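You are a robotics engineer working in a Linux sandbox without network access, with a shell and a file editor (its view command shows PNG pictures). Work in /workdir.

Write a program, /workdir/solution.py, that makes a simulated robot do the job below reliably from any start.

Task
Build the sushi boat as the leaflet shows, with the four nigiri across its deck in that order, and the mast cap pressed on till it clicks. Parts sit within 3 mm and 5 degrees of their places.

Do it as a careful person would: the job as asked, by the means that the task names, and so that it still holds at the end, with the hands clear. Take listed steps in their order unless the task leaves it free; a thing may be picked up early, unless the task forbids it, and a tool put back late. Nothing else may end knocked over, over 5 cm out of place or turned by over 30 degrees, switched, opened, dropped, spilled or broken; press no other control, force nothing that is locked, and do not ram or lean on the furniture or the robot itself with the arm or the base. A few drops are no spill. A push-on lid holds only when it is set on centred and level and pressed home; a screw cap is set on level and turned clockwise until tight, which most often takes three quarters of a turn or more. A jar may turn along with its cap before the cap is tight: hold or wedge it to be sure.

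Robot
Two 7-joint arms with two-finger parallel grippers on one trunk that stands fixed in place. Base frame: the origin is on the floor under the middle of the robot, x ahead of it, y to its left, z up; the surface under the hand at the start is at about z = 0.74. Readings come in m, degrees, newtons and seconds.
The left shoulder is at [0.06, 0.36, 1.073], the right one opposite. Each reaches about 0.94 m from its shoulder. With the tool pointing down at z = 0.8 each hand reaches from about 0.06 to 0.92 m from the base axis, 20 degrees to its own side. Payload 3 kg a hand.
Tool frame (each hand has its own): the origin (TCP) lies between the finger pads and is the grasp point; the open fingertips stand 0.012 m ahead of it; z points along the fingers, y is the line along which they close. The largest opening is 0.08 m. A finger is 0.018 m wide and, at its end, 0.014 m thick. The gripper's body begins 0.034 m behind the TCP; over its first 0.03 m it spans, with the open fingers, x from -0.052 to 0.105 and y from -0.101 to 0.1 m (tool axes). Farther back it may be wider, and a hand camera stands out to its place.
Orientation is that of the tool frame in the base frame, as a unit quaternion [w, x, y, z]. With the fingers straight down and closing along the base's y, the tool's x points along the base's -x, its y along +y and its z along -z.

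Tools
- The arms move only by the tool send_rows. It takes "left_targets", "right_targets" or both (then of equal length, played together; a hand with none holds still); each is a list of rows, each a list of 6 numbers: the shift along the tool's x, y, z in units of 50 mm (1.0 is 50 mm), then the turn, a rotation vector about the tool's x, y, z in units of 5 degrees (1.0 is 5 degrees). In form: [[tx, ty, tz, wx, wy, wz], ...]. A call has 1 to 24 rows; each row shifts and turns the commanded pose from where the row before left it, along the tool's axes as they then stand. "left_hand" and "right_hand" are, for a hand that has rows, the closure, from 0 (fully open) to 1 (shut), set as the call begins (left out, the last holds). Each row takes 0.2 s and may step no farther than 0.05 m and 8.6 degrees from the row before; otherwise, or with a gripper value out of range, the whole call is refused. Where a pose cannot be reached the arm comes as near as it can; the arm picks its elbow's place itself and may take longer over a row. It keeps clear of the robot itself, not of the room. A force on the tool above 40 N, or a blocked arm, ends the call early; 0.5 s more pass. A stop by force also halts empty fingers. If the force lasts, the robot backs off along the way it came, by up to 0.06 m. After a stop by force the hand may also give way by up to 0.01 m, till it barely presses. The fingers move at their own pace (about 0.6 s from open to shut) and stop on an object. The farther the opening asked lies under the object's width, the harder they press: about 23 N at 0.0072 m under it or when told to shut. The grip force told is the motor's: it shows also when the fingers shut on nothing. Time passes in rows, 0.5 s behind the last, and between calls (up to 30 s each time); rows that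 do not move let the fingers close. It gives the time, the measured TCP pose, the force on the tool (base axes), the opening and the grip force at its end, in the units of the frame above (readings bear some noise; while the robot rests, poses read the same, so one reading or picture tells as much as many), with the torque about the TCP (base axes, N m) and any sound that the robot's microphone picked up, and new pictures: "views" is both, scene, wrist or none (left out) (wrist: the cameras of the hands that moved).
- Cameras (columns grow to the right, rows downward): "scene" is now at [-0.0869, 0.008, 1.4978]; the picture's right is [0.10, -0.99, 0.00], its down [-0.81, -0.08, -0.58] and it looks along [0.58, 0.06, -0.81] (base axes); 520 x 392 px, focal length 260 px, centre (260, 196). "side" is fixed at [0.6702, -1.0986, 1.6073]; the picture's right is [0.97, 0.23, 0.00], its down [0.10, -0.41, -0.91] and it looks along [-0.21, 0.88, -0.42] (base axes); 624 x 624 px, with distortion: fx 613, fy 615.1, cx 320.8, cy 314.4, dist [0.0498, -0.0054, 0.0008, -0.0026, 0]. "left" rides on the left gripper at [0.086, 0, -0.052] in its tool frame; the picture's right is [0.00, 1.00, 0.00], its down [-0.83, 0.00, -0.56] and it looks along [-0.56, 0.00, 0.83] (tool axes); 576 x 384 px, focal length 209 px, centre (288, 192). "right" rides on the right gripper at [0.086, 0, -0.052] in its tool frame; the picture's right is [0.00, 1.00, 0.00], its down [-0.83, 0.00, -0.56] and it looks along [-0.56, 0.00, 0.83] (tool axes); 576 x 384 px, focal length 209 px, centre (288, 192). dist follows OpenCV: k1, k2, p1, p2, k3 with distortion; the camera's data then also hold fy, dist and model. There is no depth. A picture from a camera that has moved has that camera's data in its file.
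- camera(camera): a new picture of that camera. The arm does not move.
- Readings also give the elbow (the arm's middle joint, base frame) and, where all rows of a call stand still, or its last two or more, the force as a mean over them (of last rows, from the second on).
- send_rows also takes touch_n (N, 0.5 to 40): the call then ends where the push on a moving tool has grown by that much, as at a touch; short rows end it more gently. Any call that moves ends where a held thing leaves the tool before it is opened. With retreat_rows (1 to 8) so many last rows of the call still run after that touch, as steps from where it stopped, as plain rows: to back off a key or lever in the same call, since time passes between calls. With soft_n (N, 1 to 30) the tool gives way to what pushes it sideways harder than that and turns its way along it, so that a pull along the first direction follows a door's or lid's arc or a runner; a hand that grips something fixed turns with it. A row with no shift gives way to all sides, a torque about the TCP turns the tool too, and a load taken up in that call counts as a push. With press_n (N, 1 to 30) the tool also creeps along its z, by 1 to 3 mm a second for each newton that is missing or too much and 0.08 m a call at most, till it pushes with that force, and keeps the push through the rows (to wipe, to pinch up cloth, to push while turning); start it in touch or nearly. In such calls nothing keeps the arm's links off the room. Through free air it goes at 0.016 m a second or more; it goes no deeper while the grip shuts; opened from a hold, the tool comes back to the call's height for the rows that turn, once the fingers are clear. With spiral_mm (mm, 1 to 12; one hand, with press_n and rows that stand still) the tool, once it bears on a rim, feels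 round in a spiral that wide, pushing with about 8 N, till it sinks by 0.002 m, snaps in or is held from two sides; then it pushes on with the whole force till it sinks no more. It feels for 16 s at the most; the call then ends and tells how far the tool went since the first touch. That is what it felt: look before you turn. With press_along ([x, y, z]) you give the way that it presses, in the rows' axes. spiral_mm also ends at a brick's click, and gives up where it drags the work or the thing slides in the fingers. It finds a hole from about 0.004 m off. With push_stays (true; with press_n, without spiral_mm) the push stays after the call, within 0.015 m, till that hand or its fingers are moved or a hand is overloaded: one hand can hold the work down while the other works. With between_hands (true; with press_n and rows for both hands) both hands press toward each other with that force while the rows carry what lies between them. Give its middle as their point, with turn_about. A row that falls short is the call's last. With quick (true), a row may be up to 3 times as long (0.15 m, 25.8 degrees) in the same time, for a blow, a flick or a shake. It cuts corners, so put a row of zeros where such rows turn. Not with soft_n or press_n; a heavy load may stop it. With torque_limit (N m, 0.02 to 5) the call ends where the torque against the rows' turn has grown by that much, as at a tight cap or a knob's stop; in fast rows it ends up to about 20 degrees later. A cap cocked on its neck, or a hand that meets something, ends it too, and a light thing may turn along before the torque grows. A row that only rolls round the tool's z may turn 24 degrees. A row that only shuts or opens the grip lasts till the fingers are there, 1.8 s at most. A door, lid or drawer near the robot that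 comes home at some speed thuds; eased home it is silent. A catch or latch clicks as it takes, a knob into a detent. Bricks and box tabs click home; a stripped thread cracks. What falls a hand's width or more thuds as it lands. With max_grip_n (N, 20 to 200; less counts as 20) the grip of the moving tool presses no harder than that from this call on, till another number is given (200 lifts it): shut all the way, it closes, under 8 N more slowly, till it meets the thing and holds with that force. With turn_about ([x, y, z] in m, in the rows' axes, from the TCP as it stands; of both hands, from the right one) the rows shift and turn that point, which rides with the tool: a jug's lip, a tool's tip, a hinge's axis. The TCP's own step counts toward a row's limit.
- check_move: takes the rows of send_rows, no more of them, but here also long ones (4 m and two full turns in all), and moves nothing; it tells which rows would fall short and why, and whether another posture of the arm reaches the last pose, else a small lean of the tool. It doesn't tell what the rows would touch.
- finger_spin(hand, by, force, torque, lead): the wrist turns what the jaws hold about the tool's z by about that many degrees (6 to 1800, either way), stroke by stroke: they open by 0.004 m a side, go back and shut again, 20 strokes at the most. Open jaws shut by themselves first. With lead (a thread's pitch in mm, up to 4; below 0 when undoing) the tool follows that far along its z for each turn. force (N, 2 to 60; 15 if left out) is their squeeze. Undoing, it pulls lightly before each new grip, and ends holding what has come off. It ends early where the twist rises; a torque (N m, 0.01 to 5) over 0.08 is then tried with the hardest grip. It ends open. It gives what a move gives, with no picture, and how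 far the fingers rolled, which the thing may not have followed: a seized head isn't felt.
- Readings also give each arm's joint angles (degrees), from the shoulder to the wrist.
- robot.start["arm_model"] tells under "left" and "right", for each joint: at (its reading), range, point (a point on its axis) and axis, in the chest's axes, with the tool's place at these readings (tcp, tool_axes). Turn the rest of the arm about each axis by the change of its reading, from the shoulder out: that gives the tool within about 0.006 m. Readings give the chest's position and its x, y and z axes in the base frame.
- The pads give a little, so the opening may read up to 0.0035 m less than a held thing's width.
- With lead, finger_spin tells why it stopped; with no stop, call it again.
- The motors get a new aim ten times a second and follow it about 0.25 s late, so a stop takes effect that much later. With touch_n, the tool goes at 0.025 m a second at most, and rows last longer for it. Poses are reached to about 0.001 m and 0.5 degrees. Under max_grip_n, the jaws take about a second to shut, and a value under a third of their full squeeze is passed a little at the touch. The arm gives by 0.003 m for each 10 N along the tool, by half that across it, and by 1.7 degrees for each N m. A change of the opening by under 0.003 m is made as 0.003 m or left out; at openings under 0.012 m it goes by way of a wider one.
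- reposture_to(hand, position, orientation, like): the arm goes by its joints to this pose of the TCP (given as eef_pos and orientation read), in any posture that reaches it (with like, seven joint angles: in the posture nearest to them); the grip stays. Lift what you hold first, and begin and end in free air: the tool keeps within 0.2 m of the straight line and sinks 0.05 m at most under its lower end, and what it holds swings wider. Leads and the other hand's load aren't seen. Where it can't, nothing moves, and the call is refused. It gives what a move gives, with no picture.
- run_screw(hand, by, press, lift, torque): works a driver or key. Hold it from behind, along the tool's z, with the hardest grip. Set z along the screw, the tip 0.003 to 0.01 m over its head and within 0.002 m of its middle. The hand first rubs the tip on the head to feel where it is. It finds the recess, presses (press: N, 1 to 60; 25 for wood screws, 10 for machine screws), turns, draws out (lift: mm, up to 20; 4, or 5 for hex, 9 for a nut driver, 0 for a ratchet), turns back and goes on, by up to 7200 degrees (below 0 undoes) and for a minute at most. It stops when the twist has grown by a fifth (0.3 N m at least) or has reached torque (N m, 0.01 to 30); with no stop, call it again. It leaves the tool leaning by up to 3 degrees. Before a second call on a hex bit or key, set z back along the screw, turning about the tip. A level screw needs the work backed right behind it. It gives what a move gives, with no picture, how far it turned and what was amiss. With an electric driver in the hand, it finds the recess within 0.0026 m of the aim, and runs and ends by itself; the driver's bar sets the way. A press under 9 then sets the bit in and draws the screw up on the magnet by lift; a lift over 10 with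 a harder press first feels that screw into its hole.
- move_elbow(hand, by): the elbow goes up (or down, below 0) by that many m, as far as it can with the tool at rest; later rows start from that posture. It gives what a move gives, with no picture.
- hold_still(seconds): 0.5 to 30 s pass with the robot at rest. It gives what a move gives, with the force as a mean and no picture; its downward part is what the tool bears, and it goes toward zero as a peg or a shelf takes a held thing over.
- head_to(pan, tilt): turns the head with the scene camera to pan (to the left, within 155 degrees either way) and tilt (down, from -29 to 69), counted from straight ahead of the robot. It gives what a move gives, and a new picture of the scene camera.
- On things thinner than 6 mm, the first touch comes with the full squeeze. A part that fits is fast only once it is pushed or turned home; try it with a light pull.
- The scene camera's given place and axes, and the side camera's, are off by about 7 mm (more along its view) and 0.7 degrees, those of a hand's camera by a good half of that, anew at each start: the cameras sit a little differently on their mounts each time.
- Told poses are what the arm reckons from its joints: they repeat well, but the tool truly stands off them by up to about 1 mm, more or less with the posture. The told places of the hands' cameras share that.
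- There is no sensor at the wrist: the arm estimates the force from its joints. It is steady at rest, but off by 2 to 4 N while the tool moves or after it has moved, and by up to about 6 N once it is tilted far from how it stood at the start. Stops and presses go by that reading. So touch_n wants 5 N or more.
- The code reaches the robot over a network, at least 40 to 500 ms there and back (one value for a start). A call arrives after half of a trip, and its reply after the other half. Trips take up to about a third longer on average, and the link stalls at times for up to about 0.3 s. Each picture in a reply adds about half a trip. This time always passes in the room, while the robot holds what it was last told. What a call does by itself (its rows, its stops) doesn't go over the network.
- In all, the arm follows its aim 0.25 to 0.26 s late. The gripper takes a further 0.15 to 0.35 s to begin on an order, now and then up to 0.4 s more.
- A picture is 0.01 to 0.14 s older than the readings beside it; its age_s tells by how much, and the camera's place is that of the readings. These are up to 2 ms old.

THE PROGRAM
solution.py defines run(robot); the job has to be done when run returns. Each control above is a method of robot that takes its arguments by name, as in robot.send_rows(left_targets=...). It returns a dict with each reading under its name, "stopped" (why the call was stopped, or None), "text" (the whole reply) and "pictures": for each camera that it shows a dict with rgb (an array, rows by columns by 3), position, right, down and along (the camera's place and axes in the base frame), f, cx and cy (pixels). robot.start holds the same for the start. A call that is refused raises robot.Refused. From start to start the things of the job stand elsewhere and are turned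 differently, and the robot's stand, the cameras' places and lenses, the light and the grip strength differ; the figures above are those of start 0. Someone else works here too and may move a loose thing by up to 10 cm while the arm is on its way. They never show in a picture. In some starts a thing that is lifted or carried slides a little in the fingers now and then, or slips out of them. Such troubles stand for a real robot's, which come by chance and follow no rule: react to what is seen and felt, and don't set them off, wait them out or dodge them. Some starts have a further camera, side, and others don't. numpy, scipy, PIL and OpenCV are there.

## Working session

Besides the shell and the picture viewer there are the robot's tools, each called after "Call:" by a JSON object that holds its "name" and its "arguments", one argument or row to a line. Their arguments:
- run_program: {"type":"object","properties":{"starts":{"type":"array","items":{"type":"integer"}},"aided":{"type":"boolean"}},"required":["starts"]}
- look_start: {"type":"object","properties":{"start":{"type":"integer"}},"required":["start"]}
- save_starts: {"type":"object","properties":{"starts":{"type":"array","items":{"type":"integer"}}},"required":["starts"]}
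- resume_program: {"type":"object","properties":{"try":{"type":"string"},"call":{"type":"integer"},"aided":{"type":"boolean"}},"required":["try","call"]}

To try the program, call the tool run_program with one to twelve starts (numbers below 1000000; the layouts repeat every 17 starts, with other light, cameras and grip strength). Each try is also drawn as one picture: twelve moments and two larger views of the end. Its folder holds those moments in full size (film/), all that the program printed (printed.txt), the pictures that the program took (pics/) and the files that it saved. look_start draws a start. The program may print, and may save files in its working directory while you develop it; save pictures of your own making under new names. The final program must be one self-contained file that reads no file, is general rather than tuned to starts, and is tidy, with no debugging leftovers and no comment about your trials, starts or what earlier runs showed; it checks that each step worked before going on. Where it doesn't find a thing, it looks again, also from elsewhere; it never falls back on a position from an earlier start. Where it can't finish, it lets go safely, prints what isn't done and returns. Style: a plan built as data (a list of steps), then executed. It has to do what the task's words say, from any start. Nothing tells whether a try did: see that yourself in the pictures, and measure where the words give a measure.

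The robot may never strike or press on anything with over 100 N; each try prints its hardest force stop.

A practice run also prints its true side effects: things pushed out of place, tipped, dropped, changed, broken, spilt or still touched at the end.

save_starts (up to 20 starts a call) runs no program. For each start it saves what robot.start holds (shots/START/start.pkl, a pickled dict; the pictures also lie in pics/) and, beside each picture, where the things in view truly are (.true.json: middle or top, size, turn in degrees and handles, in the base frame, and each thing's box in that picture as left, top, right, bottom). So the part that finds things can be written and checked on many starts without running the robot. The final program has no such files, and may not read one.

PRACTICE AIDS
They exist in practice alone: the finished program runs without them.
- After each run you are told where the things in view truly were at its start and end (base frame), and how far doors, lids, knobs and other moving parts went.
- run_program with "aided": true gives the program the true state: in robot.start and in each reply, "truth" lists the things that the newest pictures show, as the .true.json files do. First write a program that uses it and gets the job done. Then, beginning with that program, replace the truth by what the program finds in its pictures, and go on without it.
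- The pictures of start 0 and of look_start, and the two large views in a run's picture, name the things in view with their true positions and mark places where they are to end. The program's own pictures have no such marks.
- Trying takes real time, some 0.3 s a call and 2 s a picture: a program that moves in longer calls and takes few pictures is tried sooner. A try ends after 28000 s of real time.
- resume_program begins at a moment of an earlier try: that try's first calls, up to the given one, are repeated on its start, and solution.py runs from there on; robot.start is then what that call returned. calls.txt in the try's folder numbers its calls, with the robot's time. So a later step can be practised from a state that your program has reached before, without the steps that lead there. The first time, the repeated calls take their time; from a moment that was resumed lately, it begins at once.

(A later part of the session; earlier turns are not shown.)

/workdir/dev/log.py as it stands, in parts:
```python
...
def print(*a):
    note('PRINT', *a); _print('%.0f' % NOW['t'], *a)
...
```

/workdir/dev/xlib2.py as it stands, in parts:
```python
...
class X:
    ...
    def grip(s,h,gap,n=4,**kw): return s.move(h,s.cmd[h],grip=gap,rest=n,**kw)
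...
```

```bash
cd /workdir; cat src/n_job.py
```

```text
# ---------------------------------------------------------------- doing the job

SURVEY = [(0.48, 0.33, 0), (0.53, 0.42, -90), (0.62, 0.33, 180), (0.56, 0.02, 180), (0.55, 0.02, 0), (0.53, 0.25, 90)]
ANY_LEVEL = (0, 12, HULL_TOP)
FIRST_FOUND = ('slate', 'deck', *RAILINGS, 'roof', 'cabin')
FEELERS = [(0, 0), (0, 0)] + [(1.3 * np.cos(angle), 1.3 * np.sin(angle)) for angle in np.arange(5) * 144 * DEG]


@dataclass
class Step:
    action: Callable
    part: str = 'parts'
    seat: tuple = (0, 0, 0)  # mm, in the frame of the base
    depth: float = 0         # mm that the part slides in or on
    push: float = 6          # N
    on: str = 'hull'         # what bears the part

    def __str__(self):
        return f'{self.action.__name__} {self.part}'.replace('_', ' ')


class Builder:
    def __init__(self, robot):
        self.robot, self.scene = robot, Scene()
        self.arms = [Arm(robot, side) for side in ('left', 'right')]

    def base(self, step):
        """The mast and the sail have some play, so each is the base for what goes on it; else the hull is."""
        return self.scene[step.on if self.scene[step.on].hangs else 'hull']

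    def goal(self, step):
        return self.base(step).pose @ shift(*np.multiply(step.seat, MM))

    def arm_near(self, point):
        return self.arms[int(point[1] < 0)]

    # ---- moving and looking

    def travel(self, arm, goal):
        others = [other.body() for other in self.arms if other is not arm and not other.at_home]
        arm.travel(goal, np.vstack([self.scene.obstacles(), *others]))

    def withdraw(self, arm):
        if not arm.at_home:
            self.travel(arm, arm.home)

    def go(self, arm, goal):
        for other in self.arms:
            if other is not arm:
                self.withdraw(other)
        self.travel(arm, goal)

    def look_near(self, arm, tool, height):
        """Pictures from both sides, and then from this height (m) above a pose of the tool."""
        aside, above = tool[:3, 1], raised(tool, height)
        back, views = unit(np.cross(aside, UP)), []
        level = max(0, -tool[:3, 2] @ back) ** 2
        for side in (1, -1):
            offsets = ((50 + 35 * level) * back + 35 * side * aside + (20 - 45 * level) * UP,
                       90 * level * back + 45 * side * aside + 30 * UP)
            poses = (shift(*offset * MM) @ above for offset in offsets)
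            pose = next((pose for pose in poses if arm.can_reach(pose, self.scene.obstacles())), None)
            if pose is not None:
                self.go(arm, pose)
                views.append(arm.take_picture())
        self.go(arm, above)
        return views + [arm.take_picture()]

    def look_over(self, arm, stations, distance):
        """Pictures from high up; a station is a point to look at and a bearing to look along."""
        views = []
        for point, bearing in stations:
            pose = arm.camera.viewpoint(np.array(point), distance, bearing, 70)
            if arm.can_reach(pose, self.scene.obstacles()):
                self.go(arm, pose)
                views.append(arm.take_picture())
        return views

    def look_round(self, arm, point, distance):
        first = RANDOM.uniform(-135, -45)
        return self.look_over(arm, [(point, first + 90 * k) for k in range(4)], distance)

    def look_everywhere(self, arms, distance=0.36):
        return [view for arm in arms for view in self.look_over(
            arm, [((x, arm.outward * y, TABLE), arm.outward * bearing) for x, y, bearing in SURVEY], distance)]

    def spot(self, thing, views, lifts=(0, 12), near=UP, radius=np.inf):
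        """Looks for a thing in these pictures, and tells whether it is there."""
        model, others = self.scene.as_built(thing)
        lifts = lifts if thing.rests or len(lifts) == 1 else [0]
        pose = find(model, views, others, lifts, near, radius) if views else None
        if pose is not None:
            self.scene.relocate(thing, pose)
        return pose is not None

    def locate(self, thing, views, near=UP, radius=np.inf):
        """Like spot, for a thing that has been seen before and may since have come to lie anywhere."""
        if thing.stands and self.refit(thing, UPRIGHT, views) and self.shows(thing, *views):
            return True
        return self.spot(thing, views, ANY_LEVEL, near, radius)

    def search(self, thing, arm, near):
        """Finds a thing that isn't where it was thought to be: round that place first, then everywhere."""
        thing.allow_falls()
        for distance in (0.36, 0.24):
            views = self.look_round(arm, (*near[:2], TABLE), distance)
            if self.locate(thing, views, near, 0.2):
                return
        if not self.locate(thing, views + self.look_everywhere([arm] if arm.load else self.arms)):
            raise Setback(f'cannot find the {thing.name}')

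    def survey(self, step):
        """Finds everything, and from the same pictures how the cameras sit on the hands."""
        scene, views = self.scene, [arm.take_picture() for arm in self.arms]

        def must_spot(name, lifts=(0, 12)):
            for distance in (0.42, 0.33, None):
                if self.spot(scene[name], views, lifts):
                    return
                if distance:
                    views.extend(self.look_everywhere(self.arms, distance))
            raise Setback(f'cannot find the {name}')

        def calibrate(names, reaches):
            for name in names:
                scene[name].pose = levelled(scene[name])
            adjust({scene[name]: FLAT for name in names}, views, scene.known(), reaches, [arm.camera for arm in self.arms])

        views += self.look_everywhere(self.arms)
        must_spot('hull')
        calibrate(['hull'], (14, 12, 12, 10, 10, 8, 8, 6, 6, 4, 4, 3, 3, 2))
        for name in ('leaflet', *FIRST_FOUND):
            must_spot(name)
        calibrate(['hull', *FIRST_FOUND], (8, 8, 6, 6, 5, 5, 4, 4, 3, 3, 2, 2, 1.5, 1.5))
        for name in NIGIRI:
            must_spot(name)
        must_spot('sail', [SAIL_ON_STAND[2, 3] / MM])
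        stands = [scene['stand'].at(pose @ inverse(SAIL_ON_STAND)) for pose in scene['sail'].pose @ scene['sail'].spins]
        scene['stand'].pose = max(stands, key=lambda stand: fit(stand, LEVEL, views, scene.known())).pose
        scene['mast'].pose, scene['sail'].pose = scene['stand'].pose @ [MAST_IN_STAND, SAIL_ON_STAND]
        must_spot('cap')
        scene.mark_ground()

    def refit(self, thing, slack, views):
        """Corrects the pose of a thing if these pictures show it near there, and tells whether they do."""
        trial = thing.at(thing.pose)
        shown = track(trial, slack, views, self.scene.known()) > thing.sharpness
        if shown:
            self.scene.relocate(thing, trial.pose)
        return shown

    def refit_base(self, arm, step, views):
        """Corrects the pose of the hull, where it is in view, and of the part that the step builds on."""
        scene, hull, base = self.scene, self.scene['hull'], self.base(step)
        scene.relocate(hull, levelled(hull))
        in_view = sum(len(view.edges_of(hull, scene.known())) for view in views) > 60
        shown = not in_view or self.refit(hull, LEVEL, views)
        if not shown or (base is not hull and not self.refit(base, IN_SOCKET, views)):
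            self.search(hull, arm, hull.middle)
            raise Setback(f'the {base.name} was not where it had been')

    def follow_load(self, arm, view):
        """Follows what the arm holds if it has slid in the fingers, and tells whether it still sits well there."""
        if not arm.feels() or arm.opening < 0.8 * arm.gripped:
            return False
        downs = -np.array([arm.pose[2, :3], arm.taken.tool[2, :3]])
        pose = pose_in_hand(arm.load, view, self.scene.known(), downs[:1 if downs[0] @ downs[1] > 0.97 else 2])
        if pose is not None:
            arm.load.pose = pose
        return pose is not None

    def refit_load(self, arm, view):
        if not self.follow_load(arm, view):
            raise Setback(f'the {arm.load.name} has slipped')

    # ---- taking and leaving

    def shows(self, thing, *views):
        return shows(thing, views, self.scene.known(thing))

    def gone(self, thing, view):
        """Whether the picture shows the place of a thing without it."""
        in_view, unhidden = (len(view.edges_of(thing, others)) for others in ([], self.scene.known()))
        return unhidden > in_view / 2 and not self.shows(thing, view)

    def approach(self, thing, hold):
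        """Goes above a thing and looks again. Gives the hold as it is now, or None if that one won't do any more."""
        arm, before = hold.arm, thing.middle
        arm.set_fingers(FULLY_OPEN)
        views = self.look_near(arm, hold.tool, 0.05)
        if not self.locate(thing, views, before, 0.14) or self.gone(thing, views[-1]):
            self.search(thing, arm, before)
            return None
        again = holds(thing, thing.pose, [hold.grip], [arm], self.scene.obstacles(thing), ROOMS_TO_KEEP)
        return next((new for new in again if np.less(apart(new.tool, hold.tool), (0.02, 20)).all()), None)

    def close_on(self, thing, hold):
        """Brings the open fingers the last of the way to a hold, and shuts them."""
        arm, width = hold.arm, hold.grip.width
        if not arm.move(hold.tool, 0.004, touch=6) and apart(arm.pose, hold.tool)[0] > 2 * MM:
            raise Setback(f'a finger met something at the {thing.name}')
        if thing.soft:
            arm.squeeze_gently(width, hold.opening)
        else:
            arm.set_fingers(0)
        if not (arm.feels() and 0.5 * width < arm.opening < width + 5 * MM):
            arm.set_fingers(hold.opening)
            raise Setback(f'missed the {thing.name}')
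        arm.load, arm.taken, arm.gripped, thing.held = thing, hold, arm.opening, True
        thing.pose = shift(*(inverse(arm.pose) @ hold.tool)[:3, 3] * [1, 0, 1]) @ inverse(hold.grip.pose)

    def grasp(self, thing, hold, depth):
        """Takes hold of a thing and lifts it clear of the depth (mm) that it is sunk in or on something."""
        arm = hold.arm
        arm.set_fingers(hold.opening)
        top = apply(thing.pose, thing.shape.corners)[:, 2].max()
        arm.settle(raised(hold.tool, np.clip(top + 0.017 - hold.tool[2, 3], 0.02, 0.04)))
        if self.gone(thing, arm.take_picture()):
            raise Setback(f'the {thing.name} is no longer there')
        self.close_on(thing, hold)
        adjust({thing: JUST_GRIPPED}, [arm.take_picture()], self.scene.known())
        arm.move(raised(arm.aim, (depth + 25) * MM), 0.005)
        self.refit_load(arm, arm.take_picture())

    def pull_out(self, thing):
        """Draws a thing out into the open with the shut fingers on its top."""
        tip, pull = way_out(self.scene, thing, self.arms)
        arm, pressing = tip.arm, raised(tip.tool, -(1.5 if thing.soft else 4) * MM)
        arm.set_fingers(0)
        self.go(arm, raised(tip.tool, 0.025))
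        arm.move(pressing, 0.003)
        arm.move(pull @ pressing, 0.004)
        thing.pose = pull @ thing.pose
        arm.move(raised(arm.aim, 0.04), 0.01)
        self.search(thing, arm, thing.middle)

    def hand_over(self, giver):
        """Holds the load out, and has the other hand take it."""
        thing, hold, views = giver.load, giver.leave.onward, []
        taker, stand_off = hold.arm, shift(z=-0.09)
        self.go(giver, giver.leave.pose @ inverse(thing.pose))
        self.refit_load(giver, giver.take_picture())
        offered = replace(thing, pose=giver.pose @ thing.pose @ hold.pose, held=False)
        taker.set_fingers(hold.opening)
        self.travel(taker, offered.pose @ hold.grip.pose @ stand_off)
        try:
            for distance in (0.06, 0.03):
                taker.move(offered.pose @ hold.grip.pose @ shift(z=-distance))
                views.append(taker.take_picture())
            track(offered, FREE, views, self.scene.known(thing))
            self.close_on(thing, replace(hold, pose=offered.pose))
            giver.load = None
            taker.taken = taker.leave = replace(hold, pose=giver.taken.pose, parking=not thing.hangs)
        finally:
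            empty = hold if giver.load else giver.taken
            empty.arm.set_fingers(empty.opening)
            empty.arm.move(empty.arm.aim @ stand_off, 0.01)
            self.withdraw(empty.arm)
        fit(thing, BETWEEN_PADS, [taker.take_picture()], self.scene.known())

    def lower(self, arm, pose, depth=0, push=6):
        """Sets the load down at a pose, the last mm of depth in or on its seat, or else lifts it off again."""
        thing = arm.load
        home = pose @ inverse(thing.pose)
        arm.settle(raised(home, (depth + 4) * MM))
        for force in (push, 2 * push)[:1 if thing.name == 'cap' else 2]:
            arm.move(raised(home, 0 if thing.soft else -(4 + 0.6 * force) * MM), 0.002, touch=force)
            if not depth:
                return True
            self.refit_load(arm, arm.take_picture())
            proud = (arm.pose @ thing.pose - pose)[2, 3] / MM
            if -4 < proud < 2:
                return True
            if not 0 < proud < depth - 2:
                break
        arm.move(raised(arm.aim, (depth + 10 - proud) * MM), 0.005, rest=0)
        return False

    def release(self, arm, opening):
        """Opens the fingers where they are, and rises till they are clear."""
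        thing, arm.load = arm.load, None
        thing.pose, thing.held = arm.pose @ thing.pose, False
        thing.misses.clear()
        arm.set_fingers(opening)
        arm.move(raised(arm.aim, 0.045), 0.01)

    def held_holds(self, arm, pose):
        """The ways to bring what the arm holds, as it now sits in the fingers, to a pose."""
        grip = Grip(inverse(arm.load.pose), arm.opening + 1.5 * MM)
        return holds(arm.load, pose, [grip], [arm], self.scene.obstacles(), ROOMS_TO_LEAVE)

    def park(self, arm):
        """Sets what the arm holds down on an open part of the table, or else where it came from."""
        thing, scene = arm.load, self.scene
        found = self.held_holds(arm, arm.leave.pose) if arm.leave.parking else []
        rests = () if thing.at(arm.taken.pose).stands else thing.rests
        for rest, spot in itertools.product(rests, scene.free_spots(thing, arm.aim[:3, 3])):
            found = found or [replace(hold, cost=hold.cost + extra) for pose in scene.parking_poses(thing, rest, spot)
                              for leaning, extra in tipped(thing, pose) for hold in self.held_holds(arm, leaning)]
        hold = min(found, key=cost_of, default=arm.taken)
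        depth = STAND_DEPTH * thing.at(hold.pose).stands
        self.go(arm, raised(hold.pose, (depth + 25) * MM) @ inverse(thing.pose))
        self.refit_load(arm, arm.take_picture())
        if not self.lower(arm, hold.pose, depth):
            raise Setback(f'cannot put the {thing.name} back')
        self.release(arm, hold.opening + 6 * MM)
        thing.pose = hold.pose if depth else levelled(thing)

    def line_up(self, arm, step, spin):
        """Brings the held part, turned by spin, just over its seat, and corrects both poses on the way down."""
        thing = arm.load

        def hovering(height):
            return raised(self.goal(step) @ spin, (step.depth + height) * MM) @ inverse(thing.pose)

        views = self.look_near(arm, hovering(0), 0.025)
        for height in (14, 7, None):
            self.refit_load(arm, views[-1])
            if thing.hangs:
                fit(thing, HANGING, views, self.scene.known())
            self.refit_base(arm, step, views)
            if height:
                arm.settle(hovering(height))
                views.append(arm.take_picture())

    def insert(self, arm, step):
        """Pushes the held part home. Where it meets the rim of its seat, it is tried again a little to the side."""
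        thing = arm.load
        for x, y in FEELERS:
            found = self.held_holds(arm, self.goal(step))
            if not found:
                break
            spin = inverse(self.goal(step)) @ found[0].pose
            self.line_up(arm, step, spin)
            if self.lower(arm, shift(x * MM, y * MM) @ self.goal(step) @ spin, step.depth, step.push):
                return self.release(arm, found[0].opening)
        if not (found and thing.hangs):
            self.park(arm)
        raise Setback(f'the {thing.name} did not go home')

    def in_place(self, step, arm, views):
        """Whether the pictures show the part on its seat; if they don't, it counts as loose again."""
        scene, thing = self.scene, self.scene[step.part]
        self.refit_base(arm, step, views)
        before, goal = thing.pose, self.goal(step)
        thing.pose = goal
        shown = self.refit(thing, UPRIGHT if thing.soft else SEATED, views) and self.shows(thing, *views)
        error = (thing.middle - apply(goal, thing.shape.middle)) / MM
        angle = min(apart(thing.pose @ spin, goal)[1] for spin in thing.spins)
        good = shown and np.linalg.norm(error[:2]) < 2.3 and -5 < error[2] < 3 and (angle < 4 or thing.folds > 4)
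        scene.built = [part for part in scene.built if part is not thing] + [thing] * bool(good)
        thing.pose = goal if good else before
        return good

    def shed(self, arm):
        """Finds a load that has left the fingers. One that is still in them is first set back by touch alone."""
        thing, origin = arm.load, arm.taken
        if arm.feels():
            if np.linalg.norm((arm.aim - origin.tool)[:2, 3]) > 5 * MM:
                self.go(arm, raised(origin.tool, 0.06))
            arm.move(origin.tool, 0.002, touch=6)
        place = apply(arm.pose, thing.middle)
        arm.load, thing.held = None, False
        thing.pose = min(origin.pose, arm.leave.pose, key=lambda pose: np.linalg.norm(pose[:3, 3] - place))
        arm.set_fingers(origin.opening)
        arm.move(raised(arm.aim, 0.03), 0.01, touch=10)
        self.search(thing, arm, place)

    def recover(self):
        """Backs off after a setback, and gives up a load that has slipped or that will go nowhere."""
        for arm in self.arms:
            if arm.load and (arm.stalls > 6 or not self.follow_load(arm, arm.take_picture())):
                self.shed(arm)
            elif arm.aim[2, 3] < 1.0:
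                arm.move(raised(arm.aim, 0.03), 0.01, touch=10)

    def persist(self, attempt, tries=14):
        """Repeats an attempt till it succeeds."""
        trouble = None
        for _ in range(tries):
            try:
                if trouble:
                    self.recover()
                trouble = None
                if attempt():
                    return
            except Setback as setback:
                trouble = setback
                print('Setback:', setback)
        raise Setback(trouble or 'too many tries')

    def pick_up(self, step, take, leave):
        """Takes hold of a part, unless a close look shows that it needs another grip or is in its place already."""
        thing, arm = self.scene[step.part], take.arm
        thing.misses[arm, take.grip] += 1
        hold = self.approach(thing, take)
        seated = np.linalg.norm((thing.pose - self.goal(step))[:3, 3]) < 0.012
        if not (seated and self.in_place(step, arm, self.look_near(arm, arm.aim, 0))) and hold:
            arm.leave, arm.stalls = leave, 0
            self.grasp(thing, hold, step.depth if seated else STAND_DEPTH * thing.stands)
            thing.misses[arm, take.grip] -= 1

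    def ways(self, step, direct):
        """The holds to take and leave a part by. Where there are none, it is looked at anew, and then drawn out."""
        thing = self.scene[step.part]
        _, take, leave = choose(self.scene, thing, self.goal(step), self.arms, direct)
        if not take:
            self.search(thing, self.arm_near(thing.middle), thing.middle)
            _, take, leave = choose(self.scene, thing, self.goal(step), self.arms, direct)
        if not take:
            self.pull_out(thing)
            _, take, leave = choose(self.scene, thing, self.goal(step), self.arms, direct)
        return take, leave

    def carry(self, step, direct=True):
        """Takes a part to its seat, or to an open place on the way. Tells whether it got where it was meant to."""
        thing = self.scene[step.part]
        if not thing.held:
            take, leave = self.ways(step, direct)
            if take:
                self.pick_up(step, take, leave)
            if not thing.held:
                return thing in self.scene.built
        arm = next(arm for arm in self.arms if arm.load)
        arm.stalls += 1
        if arm.leave.parking or arm.stalls > 3:
            self.park(arm)
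            return not direct
        if arm.leave.onward:
            self.hand_over(arm)
            return False
        self.insert(arm, step)
        return self.in_place(step, arm, self.look_near(arm, arm.aim, 0.01))

    def shut_in(self, step):
        """The later steps whose parts would be hard to get at once this step is done."""
        scene, part = self.scene, self.scene[step.part]
        seated = apply(self.goal(step), part.shape.skin.points)
        for later in PLAN[PLAN.index(step) + 1:]:
            thing = scene.things.get(later.part)
            if later.action is step.action and not thing.hangs and cKDTree(seated).query(thing.middle)[0] < 0.2:
                now, then = (holds(thing, thing.pose, thing.grips, self.arms, obstacles, ROOMS_TO_TAKE)
                             for obstacles in (scene.obstacles(thing), np.vstack([scene.obstacles(thing, part), seated])))
                if now and (not then or then[0].cost > now[0].cost + 4):
                    yield later

    def stays(self, step, arm, views):
        """Whether a part that was built in is still in its place: by these pictures, or else by closer ones."""
        thing = self.scene[step.part]
        for distance in (None, 0.21, 0.18):
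            with suppress(Setback):
                if self.in_place(step, arm, self.look_round(arm, thing.middle, distance) if distance else views):
                    return True
        self.scene.built = [part for part in self.scene.built if part is not thing]
        return False

    def undone(self, steps):
        """Those of the steps whose parts have left their places. What bears a part that is in place is so, too."""
        middle = apply(self.scene['hull'].pose, (-0.04, 0, 0))
        arm, sound = self.arm_near(middle), {'cap'} if self.clicked else set()
        views = self.look_round(arm, middle, 0.24)
        for step in reversed(steps):
            if step.part in sound or self.stays(step, arm, views):
                sound |= {step.part, step.on}
        return [step for step in steps if step.part not in sound]

    def mend(self, steps):
        """Builds in again what has come undone of these steps, and tells whether nothing had."""
        undone = self.undone(steps)
        for step in reversed(undone):
            thing = self.scene[step.part]
            self.search(thing, self.arm_near(thing.middle), thing.middle)
            if step is not undone[0] and thing.shape.lowest(thing.pose) > TABLE + 0.02:
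                self.persist(lambda: self.carry(step, direct=False))
        for step in undone:
            self.build_in(step)
        return not undone

    # ---- the steps

    def build_in(self, step):
        for later in self.shut_in(step):
            self.persist(lambda: self.carry(later, direct=False))
        try:
            self.persist(lambda: self.carry(step), tries=8)
        except Setback:
            self.let_go()
            self.inspect(step)
            self.persist(lambda: self.carry(step))

    def inspect(self, step):
        """Looks over all that was built in before this step, and mends it if need be."""
        steps = [earlier for earlier in PLAN[:PLAN.index(step)] if earlier.action is Builder.build_in]
        self.persist(lambda: self.mend(steps), tries=5)

    def press_home(self, step):
        """Presses on the cap's tip with the shut fingers, harder and harder, till it clicks."""
        cap = self.scene[step.part]
        on_tip = grips((0, 0, cap.shape.high[2] / MM + 12), 0)

        def attempt():
            found = holds(cap, self.goal(step), on_tip, self.arms, self.scene.obstacles(cap), ROOMS_TO_LEAVE)
            if not found:
                raise Setback('found no way to press the cap')
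            arm = found[0].arm
            seat = inverse(self.goal(step)) @ found[0].tool
            if not self.in_place(step, arm, self.look_near(arm, found[0].tool, 0.025)):
                return self.build_in(step)
            arm.set_fingers(0)
            arm.settle(raised(self.goal(step) @ seat, 0.006))
            touched = not arm.move(raised(arm.aim, -0.014), 0.002, touch=6)
            for force in (12, 18, 24, 30):
                if touched and not self.clicked:
                    arm.press(force)
            arm.move(raised(self.goal(step) @ seat, 0.04), 0.01)
            return self.clicked

        self.persist(lambda: self.clicked or attempt(), tries=5)

    @property
    def clicked(self):
        return any('snap' in arm.sounds for arm in self.arms)

    def let_go(self):
        """Sets down whatever is still held, and takes the hands away."""
        for arm in self.arms:
            with suppress(Setback):
                self.persist(lambda: not arm.load or self.park(arm), tries=4)
            with suppress(Setback):
                self.persist(lambda: not arm.load or self.shed(arm), tries=3)
            with suppress(Setback):
                self.persist(lambda: arm.at_home or self.withdraw(arm), tries=5)


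PLAN = [
    Step(Builder.survey),
    Step(Builder.build_in, 'deck', (0, 0, -12), depth=12, push=10),
    Step(Builder.build_in, RAILINGS[0], (0, PIN_Y, 0), depth=10, push=12),
    Step(Builder.build_in, RAILINGS[1], (0, -PIN_Y, 0), depth=10, push=12),
    Step(Builder.build_in, 'cabin', (PEG, 0, 0), depth=10, push=8),
    Step(Builder.build_in, 'roof', (PEG, 0, 38), depth=8, push=8, on='cabin'),
    *(Step(Builder.build_in, name, (x, 0, 0), on='deck') for name, x in zip(NIGIRI, (-69, -23, 23, 69))),
    Step(Builder.build_in, 'mast', (SOCKET, 0, -12), depth=26, push=9),
    Step(Builder.build_in, 'sail', (0, 0, 80), depth=101, push=8, on='mast'),
    Step(Builder.build_in, 'cap', (0, 0, 93), depth=8, on='sail'),
    Step(Builder.press_home, 'cap', (0, 0, 93), depth=8, on='sail'),
    Step(Builder.inspect),
]


def run(robot):
    builder = Builder(robot)
    for number, step in enumerate(PLAN):
        try:
            step.action(builder, step)
        except Setback as setback:
            print(f'Stopped: {setback}. Not done:', ', '.join(map(str, PLAN[number:])))
            break
    builder.let_go()
```

```bash
cd /workdir; cat src/k_kit.py src/l_scene.py src/m_plan.py
```

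```text
# ---------------------------------------------------------------- the kit

NIGIRI = ('tuna', 'omelette', 'prawn', 'mackerel')
RAILINGS = ('railing', 'other railing')
SAIL_ON_STAND = shift(-8 * MM, 45 * MM, 26 * MM)
MAST_IN_STAND = shift(30 * MM, -40 * MM, 4 * MM)
STAND_DEPTH = 24


@dataclass(eq=False)
class Grip:
    """The tool's pose in the frame of a thing, and the thing's width between the fingers."""
    pose: np.ndarray
    width: float
    cost: float = 0
    final: bool = True  # good for building the thing in, not just for moving it


def grips(point, width, leans=(0,), roll=0, yaw=0, short=0, twist=0, cost=0, final=True):
    """Grips on a point (mm): from above but for a roll and a lean to either side, and stopping short by some mm."""
    above = shift(*np.multiply(point, MM)) @ turn('x', roll) @ turn('z', yaw)
    return [Grip(above @ turn('y', lean) @ POINT_DOWN @ turn('z', twist) @ shift(z=-short * MM), width * MM, cost, final)
            for lean in sorted({*leans, *np.negative(leans)})]


def railing_grips():
    places = ((0, 22, 0), (0, 28, 1), (-35, 24, 2), (35, 24, 2), (-72, 30, 2), (72, 30, 2))
    choices = [grip for x, z, cost in places for grip in grips((x, 0, z), 12, (0, 15, 30), cost=cost, final=abs(x) < 50)]
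    for x, yaw in itertools.product((-70, -35, 35, 70), (0, 180)):
        choices += grips((x, 0, 12.5), 25, roll=90, yaw=yaw, short=7.5, cost=abs(x) / 35, final=False)
    return choices


def cabin_grips():
    return (grips((0, 0, 27), 44, (0, 15, 30)) + grips((0, 0, 25), 44, (38, 52, 60), short=7, cost=3)
            + grips((0, 0, 21), 44, (75, 90, 128, 142, 160, 180), short=7, cost=3, final=False))


def roof_grips():
    return (grips((0, 0, 13.3), 54) + grips((0, 0, 15), 54, [15], cost=4)
            + grips((-14, 0, 13.3), 54, cost=2) + grips((14, 0, 13.3), 54, cost=2)
            + grips((0, 0, 5), 54, (130, 150, 180), cost=2, final=False))


def sail_grips():
    """Lying flat, the sail is too wide for the fingers except at the tips of its spars."""
    choices = grips((0, 0, 83), 14, (0, 15))
    for x, z, yaw in itertools.product((-52.8, -52, 52, 52.8), (4.15, 81.85), (0, 180)):
        choices += grips((x, 0, z), 8.3, roll=90, yaw=yaw, short=6.5, cost=abs(x) - 50, final=False)
    return choices


def nigiri_grips():
    ends = (0, 0, 16.3)
    choices = grips(ends, 60, (0, 10, 20), short=1) + grips(ends, 60, (0, 10, 20, 30), short=5, cost=1.5)
    choices += grips(ends, 60, (35, 45, 55), short=5, cost=2) + grips(ends, 60, (45, 55, 65, 75, 90), short=8, final=False)
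    choices += grips(ends, 60, (125, 135, 145), short=8, cost=2, final=False)
    for y, short in itertools.product((0, -10, 10), (0, 6)):
        choices += grips((0, y, 21), 27, (0, 20, 40), yaw=90, short=short, cost=abs(y) / 4 + short / 6, final=False)
    return choices


def cap_grips():
    middle = (0, 0, 14)
    choices = grips(middle, 18.4, (0, 90), short=5.5) + grips(middle, 18.4, (75, 105), short=6.5, cost=1)
    choices += grips(middle, 18.4, (45, 60), short=7.5, cost=2)
    for twist, z in itertools.product((-60, -30, 0, 30, 60, 90), (9, 14, 19)):
        choices += grips((0, 0, z), 27 if twist else 18.4, (60, 75, 90, 105, 120), short=7, twist=twist,
                         cost=1 + abs(twist) / 30 + abs(z - 14) / 5, final=False)
    return choices


def make_things():
    upright, on_side, on_face, upside_down = np.eye(4), turn('y', 90), turn('x', 90), turn('y', 180)
    things = [
        Thing('hull', hull_shape()),
        Thing('leaflet', leaflet_shape()),
        Thing('slate', slate_shape(), folds=2),
        Thing('stand', stand_shape()),
        Thing('deck', deck_shape(), folds=2, rests=[upright],
              grips=grips((100.3, 0, 26), 7.8, yaw=90) + grips((100.3, 0, 26), 7.8, yaw=-90)),
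        *(Thing(name, railing_shape(), folds=2, rests=[upright], falls=[on_face], grips=railing_grips())
          for name in RAILINGS),
        Thing('cabin', cabin_shape(), folds=4, rests=[upright], falls=[upside_down, turn('y', 153.4), on_side],
              grips=cabin_grips()),
        Thing('roof', roof_shape(), folds=4, rests=[upright], falls=[turn('y', 139)], grips=roof_grips()),
        *(Thing(name, nigiri_shape(name), folds=2, rests=[upright, on_side], falls=[upside_down], soft=True,
                grips=nigiri_grips()) for name in NIGIRI),
        Thing('mast', mast_shape(), folds=4, rests=[turn('y', 88)], hangs=True, sharpness=0.3,
              grips=grips((0, 0, 158), 8, (0, 15)) + grips((0, 0, 110), 8, (60, 75, 90), short=4.5, cost=7)),
        Thing('sail', sail_shape(), folds=2, falls=[upright, on_face], hangs=True, grips=sail_grips()),
        Thing('cap', cap_shape(), folds=72, rests=[turn('y', 85), upright], grips=cap_grips(), sharpness=0.17),
    ]
    return {thing.name: thing for thing in things}


# ---------------------------------------------------------------- what stands where

class Scene:
    def __init__(self):
        self.things = make_things()
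        self.built = []
        self.ground = None

    def __getitem__(self, name):
        return self.things[name]

    def known(self, *without):
        return [thing for thing in self.things.values() if thing.pose is not None and thing not in without]

    def obstacles(self, *without):
        clouds = [apply(thing.pose, thing.shape.skin.points) for thing in self.known(*without) if not thing.held]
        return np.vstack([np.zeros((0, 3)), *clouds])

    def relocate(self, thing, pose):
        """Gives a thing a new pose; what is built on the hull goes with the hull."""
        for part in self.built if thing is self['hull'] else []:
            part.pose = pose @ inverse(thing.pose) @ part.pose
        thing.pose = pose

    def as_built(self, thing):
        """A thing as it looks now, and the other things that are known."""
        if thing is not self['hull'] or not self.built:
            return thing, self.known(thing)
        solids = [Solid(apply(inverse(thing.pose) @ part.pose, solid.corners) / MM, solid.colour, solid.smooth, solid.drawn)
                  for part in [thing, *self.built] for solid in part.shape.solids]
        return replace(thing, shape=Shape(solids, thing.shape.lines, spacing=5)), self.known(thing, *self.built)

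    def mark_ground(self):
        """The table is known to lie between the things that stand on it."""
        self.ground = ConvexHull(self.obstacles()[:, :2]).equations

    def on_ground(self, points):
        return (points[:, :2] @ self.ground[:, :2].T + self.ground[:, 2]).max(axis=1) < -0.01

    def free_spots(self, thing, near):
        """Open places on the table, the best first."""
        grid = np.mgrid[0.3:0.72:0.015, -0.5:0.5:0.015].reshape(2, -1).T
        grid = grid[self.on_ground(grid)]
        room = cKDTree(self.obstacles(thing)[:, :2]).query(grid)[0]
        merit = np.minimum(room, 0.12) - 0.1 * np.linalg.norm(grid - near[:2], axis=1)
        spots = []
        for spot in grid[np.argsort(-merit)]:
            if all(np.linalg.norm(spot - other) > 0.09 for other in spots):
                spots.append(spot)
        return spots[:5]

    def parking_poses(self, thing, rest, spot):
        """Poses, all lying like rest, in which a thing can be left at a spot."""
        obstacles = self.obstacles(thing)
        for yaw in range(0, 360 if tilt_of(rest) else 180, 45):
            pose = shift(*spot) @ turn('z', yaw) @ rest
            pose = raised(pose, TABLE - thing.shape.lowest(pose))
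            crowded_in = thing.shape.contains(apply(inverse(pose), obstacles), 0.015).any()
            if not crowded_in and self.on_ground(apply(pose, thing.shape.corners)).all():
                yield pose


# ---------------------------------------------------------------- choosing grips
# A room is the gap beside each finger and the margin round the hand (mm), and the cost of working that tightly.

ROOMS_TO_TAKE = ((9, 8, 0), (6, 4, 1), (3, 2, 3))
ROOMS_TO_LEAVE = ((4, 5, 0), (3, 2, 1.5))
ROOMS_TO_KEEP = (*ROOMS_TO_TAKE, (2.5, 0.5, 5))
CAMERA_PLACE, LINE_OF_SIGHT = np.array([(0.086, 0, -0.052), (-0.56, 0, 0.83)])  # in the frame of the tool
RISES = np.array([0, 8, 16, 26, 40, 60, 80]) * MM
FINGERTIP = grips((0, 0, 12), 0, (0, 20, 40))
MEETING_PLACES = ((0.52, 0, 0.96), (0.52, 0, 1.1))
HOPELESS = 35  # the cost from which on any other way is worth a try
cost_of = attrgetter('cost')


@dataclass
class Hold:
    """A way for an arm to have its fingers round a thing that is at this pose."""
    grip: Grip
    pose: np.ndarray
    opening: float
    cost: float
    arm: Arm = None
    parking: bool = False
    onward: 'Hold' = None  # by which the other arm takes the thing over

    @property
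    def tool(self):
        return self.pose @ self.grip.pose


def clear_holds(thing, pose, choices, obstacles, rooms):
    """The holds to which the hand can come straight down without touching anything else."""
    obstacles = obstacles[np.linalg.norm(obstacles - pose[:3, 3], axis=1) < 0.32]
    tree = cKDTree(obstacles)
    for grip in choices:
        spun = pose @ thing.spins
        rolls, downs = np.abs(spun[:, 2, :3] @ grip.pose[:3, 1]), -spun[:, 2, :3] @ grip.pose[:3, 2]
        camera_down = spun[:, 2, :3] @ grip.pose[:3, :3] @ LINE_OF_SIGHT < -0.25
        for k in np.flatnonzero((rolls < min(rolls.min() + 0.04, 0.7)) & (downs > -0.35) & camera_down):
            for gap, margin, cost in rooms:
                hold = Hold(grip, spun[k], min(grip.width + 2 * gap * MM, FULLY_OPEN),
                            grip.cost + cost + 5 * (1 - max(downs[k], 0.5)))
                hand = hand_shape(round(hold.opening / MM), margin)
                if all(hand.clearance(raised(hold.tool, rise), obstacles, MM) > 0 for rise in RISES):
                    sight = np.linspace(apply(raised(hold.tool, 0.04), CAMERA_PLACE), hold.tool[:3, 3], 20)[:-3]
                    yield replace(hold, cost=hold.cost + 3 * (tree.query(sight)[0].min() < 5 * MM))
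                    break


def holds(thing, pose, choices, arms, obstacles, rooms):
    """The clear holds that the arms can reach, the cheapest first."""
    clear, result = list(clear_holds(thing, pose, choices, obstacles, rooms)), []
    for arm in arms if clear else []:
        tools = np.array([hold.tool for hold in clear])
        postures, strain = arm.chain.postures(tools)
        higher = postures
        for rise in (0.04, 0.08):
            higher, reached = arm.chain.solve(shift(z=rise) @ tools, higher, rounds=20)
            strain += np.where(reached & (higher[:, 3] < 162 * DEG), arm.chain.strain(higher) / 2, np.inf)
        strain = strain / 3 + 20 * np.maximum(0, -arm.outward * tools[:, 1, 3] - 0.15)
        strain += [2 * thing.misses[arm, hold.grip] ** 3 for hold in clear]
        result += [replace(hold, arm=arm, cost=hold.cost + extra) for hold, posture, extra in zip(clear, postures, strain)
                   if np.isfinite(extra) and arm.links_clear(posture, obstacles)]
    return sorted(result, key=cost_of)


def cheapest(options):
    """An option is a cost, the hold by which to take a thing and the hold by which to leave it."""
    return min(options, key=itemgetter(0), default=(np.inf, None, None))


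def best_pair(takes, leaves):
    """The cheapest way to take a thing and leave it with one arm and one grip."""
    return cheapest((take.cost + leave.cost, take, leave) for take in takes for leave in leaves
                    if take.arm is leave.arm and take.grip is leave.grip)


def best_grips(found):
    return list(dict.fromkeys(hold.grip for hold in found))[:24]


def tipped(thing, pose):
    """The pose, and those from which the thing still falls back into it, each with its cost."""
    for angle in (0, -12, 12, -22, 22) if thing.soft else (0,):
        leaning = pose @ turn('y', angle)
        yield raised(leaning, TABLE - thing.shape.lowest(leaning)), abs(angle) / 4


def detour(scene, thing, rest, takes, leaves):
    """The cheapest way to park a thing, lying like rest, where it can be taken as one of the leaves needs it."""
    obstacles, options = scene.obstacles(thing), []
    first, second = ({hold.arm for hold in found} for found in (takes, leaves))
    for spot in scene.free_spots(thing, takes[0].tool[:3, 3]) if takes else []:
        for pose in scene.parking_poses(thing, rest, spot):
            again = holds(thing, pose, best_grips(leaves), second, obstacles, ROOMS_TO_TAKE)
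            onward = best_pair(again, leaves)[0] if leaves else 0
            for leaning, extra in tipped(thing, pose) if np.isfinite(onward) else []:
                cost, take, leave = best_pair(takes, holds(thing, leaning, best_grips(takes), first, obstacles, ROOMS_TO_LEAVE))
                if take:
                    options.append((cost + extra + onward + 4, take, replace(leave, parking=True)))
        if any(cost < takes[0].cost + 14 for cost, _, _ in options):
            break
    return cheapest(options)


def hands_clear(first, second):
    """Whether two hands can each come to their hold and leave it while the other is at its own."""
    hand, other = (hand_shape(round(hold.opening / MM), 0) for hold in (first, second))
    ways = (shift(z=one) @ inverse(first.tool) @ second.tool @ shift(z=-two)
            for one, two in ((0, 0), (0, 0.03), (0, 0.06), (0.03, 0), (0.06, 0)))
    return not any(hand.contains(apply(way, other.skin.points), 10 * MM).any() for way in ways)


def meetings(first, second):
    """Poses in which to hold a thing out so that the hands of these two holds come from their own sides."""
    between = (first.tool + second.tool)[:3, 3] / 2
    across = Rotation.align_vectors([(0, first.arm.outward, 0)], [(second.tool - first.tool)[:3, 2]])[0]
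    facing = from_vector(np.r_[0, 0, 0, across.as_rotvec()]) @ shift(*-between)
    return np.array([shift(*place) @ turn('y', angle) @ facing for place in MEETING_PLACES for angle in range(0, 360, 30)])


def relay(scene, thing, takes, arms):
    """The cheapest way to take a thing and pass it to the other hand, which grips it from its top."""
    obstacles, options = scene.obstacles(thing), []
    from_top = [grip for grip in thing.grips if grip.final and grip.pose[2, 2] < -0.99]
    pairs = sorted(itertools.product(takes[:12], from_top), key=lambda pair: pair[0].cost + pair[1].cost)
    for (take, grip), spin in itertools.product(pairs, thing.spins[::thing.folds // 8 + 1]):
        giving = replace(take, pose=np.eye(4))
        taking = Hold(grip, spin, grip.width + 0.018, grip.cost, next(arm for arm in arms if arm is not take.arm))
        if len(options) < 6 and hands_clear(giving, taking):
            poses = meetings(giving, taking)
            strains = sum(hold.arm.strains(poses @ hold.tool, obstacles) for hold in (giving, taking))
            strains += [10 * (pose[2, 3] - TABLE) if thing.shape.clearance(pose, obstacles) > 0.025 else np.inf
                        for pose in poses]
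            if np.isfinite(strains.min()):
                options.append((take.cost + grip.cost + strains.min(), take,
                                replace(giving, pose=poses[strains.argmin()], onward=taking)))
    return cheapest(options)


def choose(scene, thing, goal, arms, direct=True):
    """The holds by which to take a thing and to leave it: at its goal if that is easy, else parked on the way."""
    obstacles = scene.obstacles(thing)
    takes = holds(thing, thing.pose, thing.grips, arms, obstacles, ROOMS_TO_TAKE)
    leaves = holds(thing, goal, [grip for grip in thing.grips if grip.final], arms, obstacles, ROOMS_TO_LEAVE)
    best = best_pair(takes, leaves if direct else [])
    if thing.rests and leaves and best[0] > leaves[0].cost + 7:
        best = cheapest([best, detour(scene, thing, thing.rests[0], takes, leaves)])
    if best[0] > HOPELESS and tilt_of(thing.pose) > 60 and not thing.soft:
        best = cheapest([best, relay(scene, thing, takes, arms)])
    if best[0] > HOPELESS and thing.rests:
        best = cheapest([best, detour(scene, thing, thing.rests[-1], takes, [])])
    return best


def way_out(scene, thing, arms):
    """For a thing that lies too near others to be gripped: a fingertip hold on its top, and a pull that frees it."""
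    obstacles, points = scene.obstacles(thing), apply(thing.pose, thing.shape.skin.points)
    top = points[points[:, 2] > points[:, 2].max() - 2 * MM]
    room = np.minimum(cKDTree(obstacles[:, :2]).query(top[:, :2])[0], 0.03)
    point = top[np.argmax(room - 0.3 * np.linalg.norm(top - thing.middle, axis=1))]
    tips = holds(replace(thing, folds=12), shift(*point), FINGERTIP, arms, obstacles, ROOMS_TO_LEAVE)
    tightest = min(thing.shape.clearance(raised(thing.pose, 4 * MM), obstacles), 0)
    for distance, angle in itertools.product((0.03, 0.06, 0.09, 0.12, 0.15), np.arange(12) * 30 * DEG):
        way = line(np.eye(4), shift(distance * np.cos(angle), distance * np.sin(angle)), 0.01, 6)[1:]
        tip = next((tip for tip in tips if all(tip.arm.clearance(pull @ tip.tool, obstacles, 0, 1) > 0 for pull in way)), None)
        if (tip and all(thing.shape.clearance(raised(pull @ thing.pose, 4 * MM), obstacles) > tightest for pull in way)
                and scene.on_ground(apply(way[-1], thing.middle[None]))[0]
                and holds(thing, way[-1] @ thing.pose, thing.grips, arms, obstacles, ROOMS_TO_TAKE[:2])):
            return tip, way[-1]
    raise Setback(f'found no way to grip the {thing.name}')
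```

```bash
cd /workdir; python3 - <<'E'
import numpy as np,collections
for s in (84,58,66):
    rows=[l.split() for l in open(f'runs/040_start{s}/grip.txt')]
    for name in ('tuna','omelette','prawn','mackerel'):
        r=[x for x in rows if x[0]==name and len(x)>7]
        print(s,name,' '.join('%s%s:%.1f/%.1f'%('s' if x[1]=='1' else 'f',x[2][1:],float(x[-1].split('/')[0]),np.mean([float(y.split('/')[1]) for y in x[-2:]])) for x in r))
E
```

```text
84 tuna f9.9:60.0/0.1 f9.4:59.2/1.1 f8.9:57.6/3.5 s9.9:59.6/0.5 s9.4:58.0/2.5 s8.9:58.6/0.1 f9.9:59.6/0.0 f9.4:59.6/0.1 f8.9:58.6/0.1 s9.9:59.6/0.1 s9.4:59.6/0.1 s8.9:58.6/0.2 f9.9:59.6/0.1 f9.4:59.6/0.1 f8.9:58.6/0.1 s9.9:59.6/0.0 s9.4:59.6/0.0 s8.9:58.8/0.1 f9.9:59.8/0.2 f9.4:59.8/0.0 f8.9:58.8/0.1 s9.9:59.6/0.1 s9.4:59.6/0.1 s8.9:58.8/0.1
84 omelette s9.9:60.0/0.6 s9.4:57.6/3.0 s8.9:59.2/1.1 f9.9:60.2/0.1 f9.4:59.4/1.2 f8.9:58.8/1.2 s9.9:60.0/0.7 s9.4:60.8/0.1 s8.9:58.4/0.2 f9.9:59.6/0.1 f9.4:59.6/0.1 f8.9:58.4/0.1 s9.9:59.6/0.1 s9.4:59.6/0.1 s8.9:58.8/0.1 f9.9:59.6/0.0 f9.4:59.6/0.0 f8.9:58.8/0.1 s9.9:59.8/0.1 s9.4:59.8/0.0 s8.9:58.8/0.0 f9.9:59.8/0.1 f9.4:59.8/0.1 f8.9:58.8/0.1
84 prawn f9.9:60.0/0.9 f9.4:59.2/1.1 f8.9:57.8/3.2 s9.9:60.0/1.1 s9.4:59.2/0.8 s8.9:60.2/0.1 f9.9:60.2/0.0 f9.4:59.6/0.6 f8.9:58.8/1.4 s9.9:60.0/0.9 s9.4:59.2/0.8 s8.9:60.2/0.1 f9.9:60.2/0.0 f9.4:59.4/0.5 f8.9:58.8/1.5 s9.9:60.0/1.0 s9.4:59.2/1.1 s8.9:60.2/0.1 f9.9:60.2/0.1 f9.4:59.6/0.8 f8.9:58.8/1.4 s9.9:60.0/0.6 s9.4:59.2/1.1 s8.9:58.0/2.8
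84 mackerel s9.9:60.0/0.9 s9.4:59.4/1.0 s8.9:58.8/1.8 f9.9:60.0/0.4 f9.4:59.2/1.0 f8.9:57.6/3.2 s9.9:60.0/0.5 s9.4:59.2/0.3 s8.9:58.0/2.4 f9.9:60.2/0.1 f9.4:59.2/0.1 f8.9:59.2/0.1 s9.9:60.4/0.1 s9.4:60.8/0.0 s8.9:58.8/0.0 f9.9:59.6/0.1 f9.4:59.6/0.0 f8.9:58.8/0.1 s9.9:59.8/0.0 s9.4:59.2/0.1 s8.9:60.2/0.1 f9.9:60.2/0.1 f9.4:59.2/0.1 f8.9:59.2/0.1
58 tuna f9.9:60.0/0.1 f9.4:59.4/1.4 f8.9:59.1/1.5 s9.9:59.4/0.6 s9.4:59.4/1.3 s8.9:57.9/3.1 f9.9:60.0/0.3 f9.4:59.4/0.8 f8.9:59.1/2.1 s9.9:59.4/1.2 s9.4:59.7/1.1 s8.9:59.4/1.9 f9.9:60.0/1.2 f9.4:59.4/1.1 f8.9:57.9/3.2 s9.9:59.4/1.6 s9.4:59.7/1.1 s8.9:59.4/1.2 f9.9:60.3/0.1 f9.4:59.7/0.5 f8.9:59.1/1.7 s9.9:59.4/1.1 s9.4:59.1/1.6 s8.9:57.9/3.4
58 omelette s9.9:59.7/1.2 s9.4:59.4/1.5 s8.9:57.9/3.1 f9.9:60.3/0.6 f9.4:59.4/1.1 f8.9:59.1/1.5 s9.9:59.4/1.3 s9.4:59.7/0.9 s8.9:57.9/3.5 f9.9:60.0/0.2 f9.4:59.4/0.8 f8.9:59.1/1.7 s9.9:59.4/1.2 s9.4:59.7/0.9 s8.9:59.4/1.6 f9.9:58.5/3.1 f9.4:57.9/2.8 f8.9:57.3/4.7 s9.9:60.0/1.0 s9.4:59.4/0.9 s8.9:59.1/2.0 f9.9:60.0/0.0 f9.4:59.4/0.6 f8.9:59.1/1.6
58 prawn f9.9:60.0/0.0 f9.4:59.4/1.0 f8.9:59.1/2.0 s9.9:59.4/1.3 s9.4:59.4/0.9 s8.9:59.4/0.8 f9.9:60.3/0.1 f9.4:59.7/1.1 f8.9:59.1/2.0 s9.9:59.4/0.7 s9.4:59.7/1.2 s8.9:59.1/1.0 f9.9:60.0/0.1 f9.4:59.4/0.9 f8.9:59.1/1.4 s9.9:59.7/1.7 s9.4:57.9/2.9 s8.9:58.2/3.9 f9.9:60.0/0.1 f9.4:59.4/1.1 f8.9:58.8/1.6 s9.9:59.4/1.0 s9.4:59.7/1.1 s8.9:59.1/1.2
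58 mackerel 
66 tuna 
66 omelette s9.9:60.2/0.0 s9.4:59.8/1.7 s8.9:59.5/0.8 f9.9:60.2/0.9 f9.4:59.5/1.3 f8.9:59.2/1.1 s9.9:60.2/0.6 s9.4:59.8/1.2 s8.9:59.5/2.2 f9.9:60.2/0.9 f9.4:59.5/1.1 f8.9:59.5/2.1 s9.9:60.5/0.1 s9.4:59.8/0.8 s8.9:59.5/0.7 f9.9:60.5/0.1 f9.4:59.8/1.1 f8.9:59.2/1.2 s9.9:60.2/0.1 s9.4:59.8/1.1 s8.9:59.5/0.7 f9.9:60.5/0.1 f9.4:60.2/1.0 f8.9:59.8/2.2
66 prawn 
66 mackerel s9.9:60.2/0.2 s9.4:59.5/1.3 s8.9:59.2/1.1 f9.9:60.2/0.2 f9.4:59.5/0.9 f8.9:59.2/1.5 s9.9:60.2/0.1 s9.4:59.5/1.1 s8.9:59.2/0.9 f9.9:60.2/0.2 f9.4:59.8/1.5 f8.9:59.2/1.1 s9.9:60.2/0.2 s9.4:59.8/0.9 s8.9:59.2/1.2 f9.9:58.9/3.0 f9.4:59.2/0.9 f8.9:59.2/1.5 s9.9:60.2/0.1 s9.4:59.8/1.0 s8.9:59.2/1.1 f9.9:60.2/0.3 f9.4:59.8/0.8 f8.9:59.2/0.8
```

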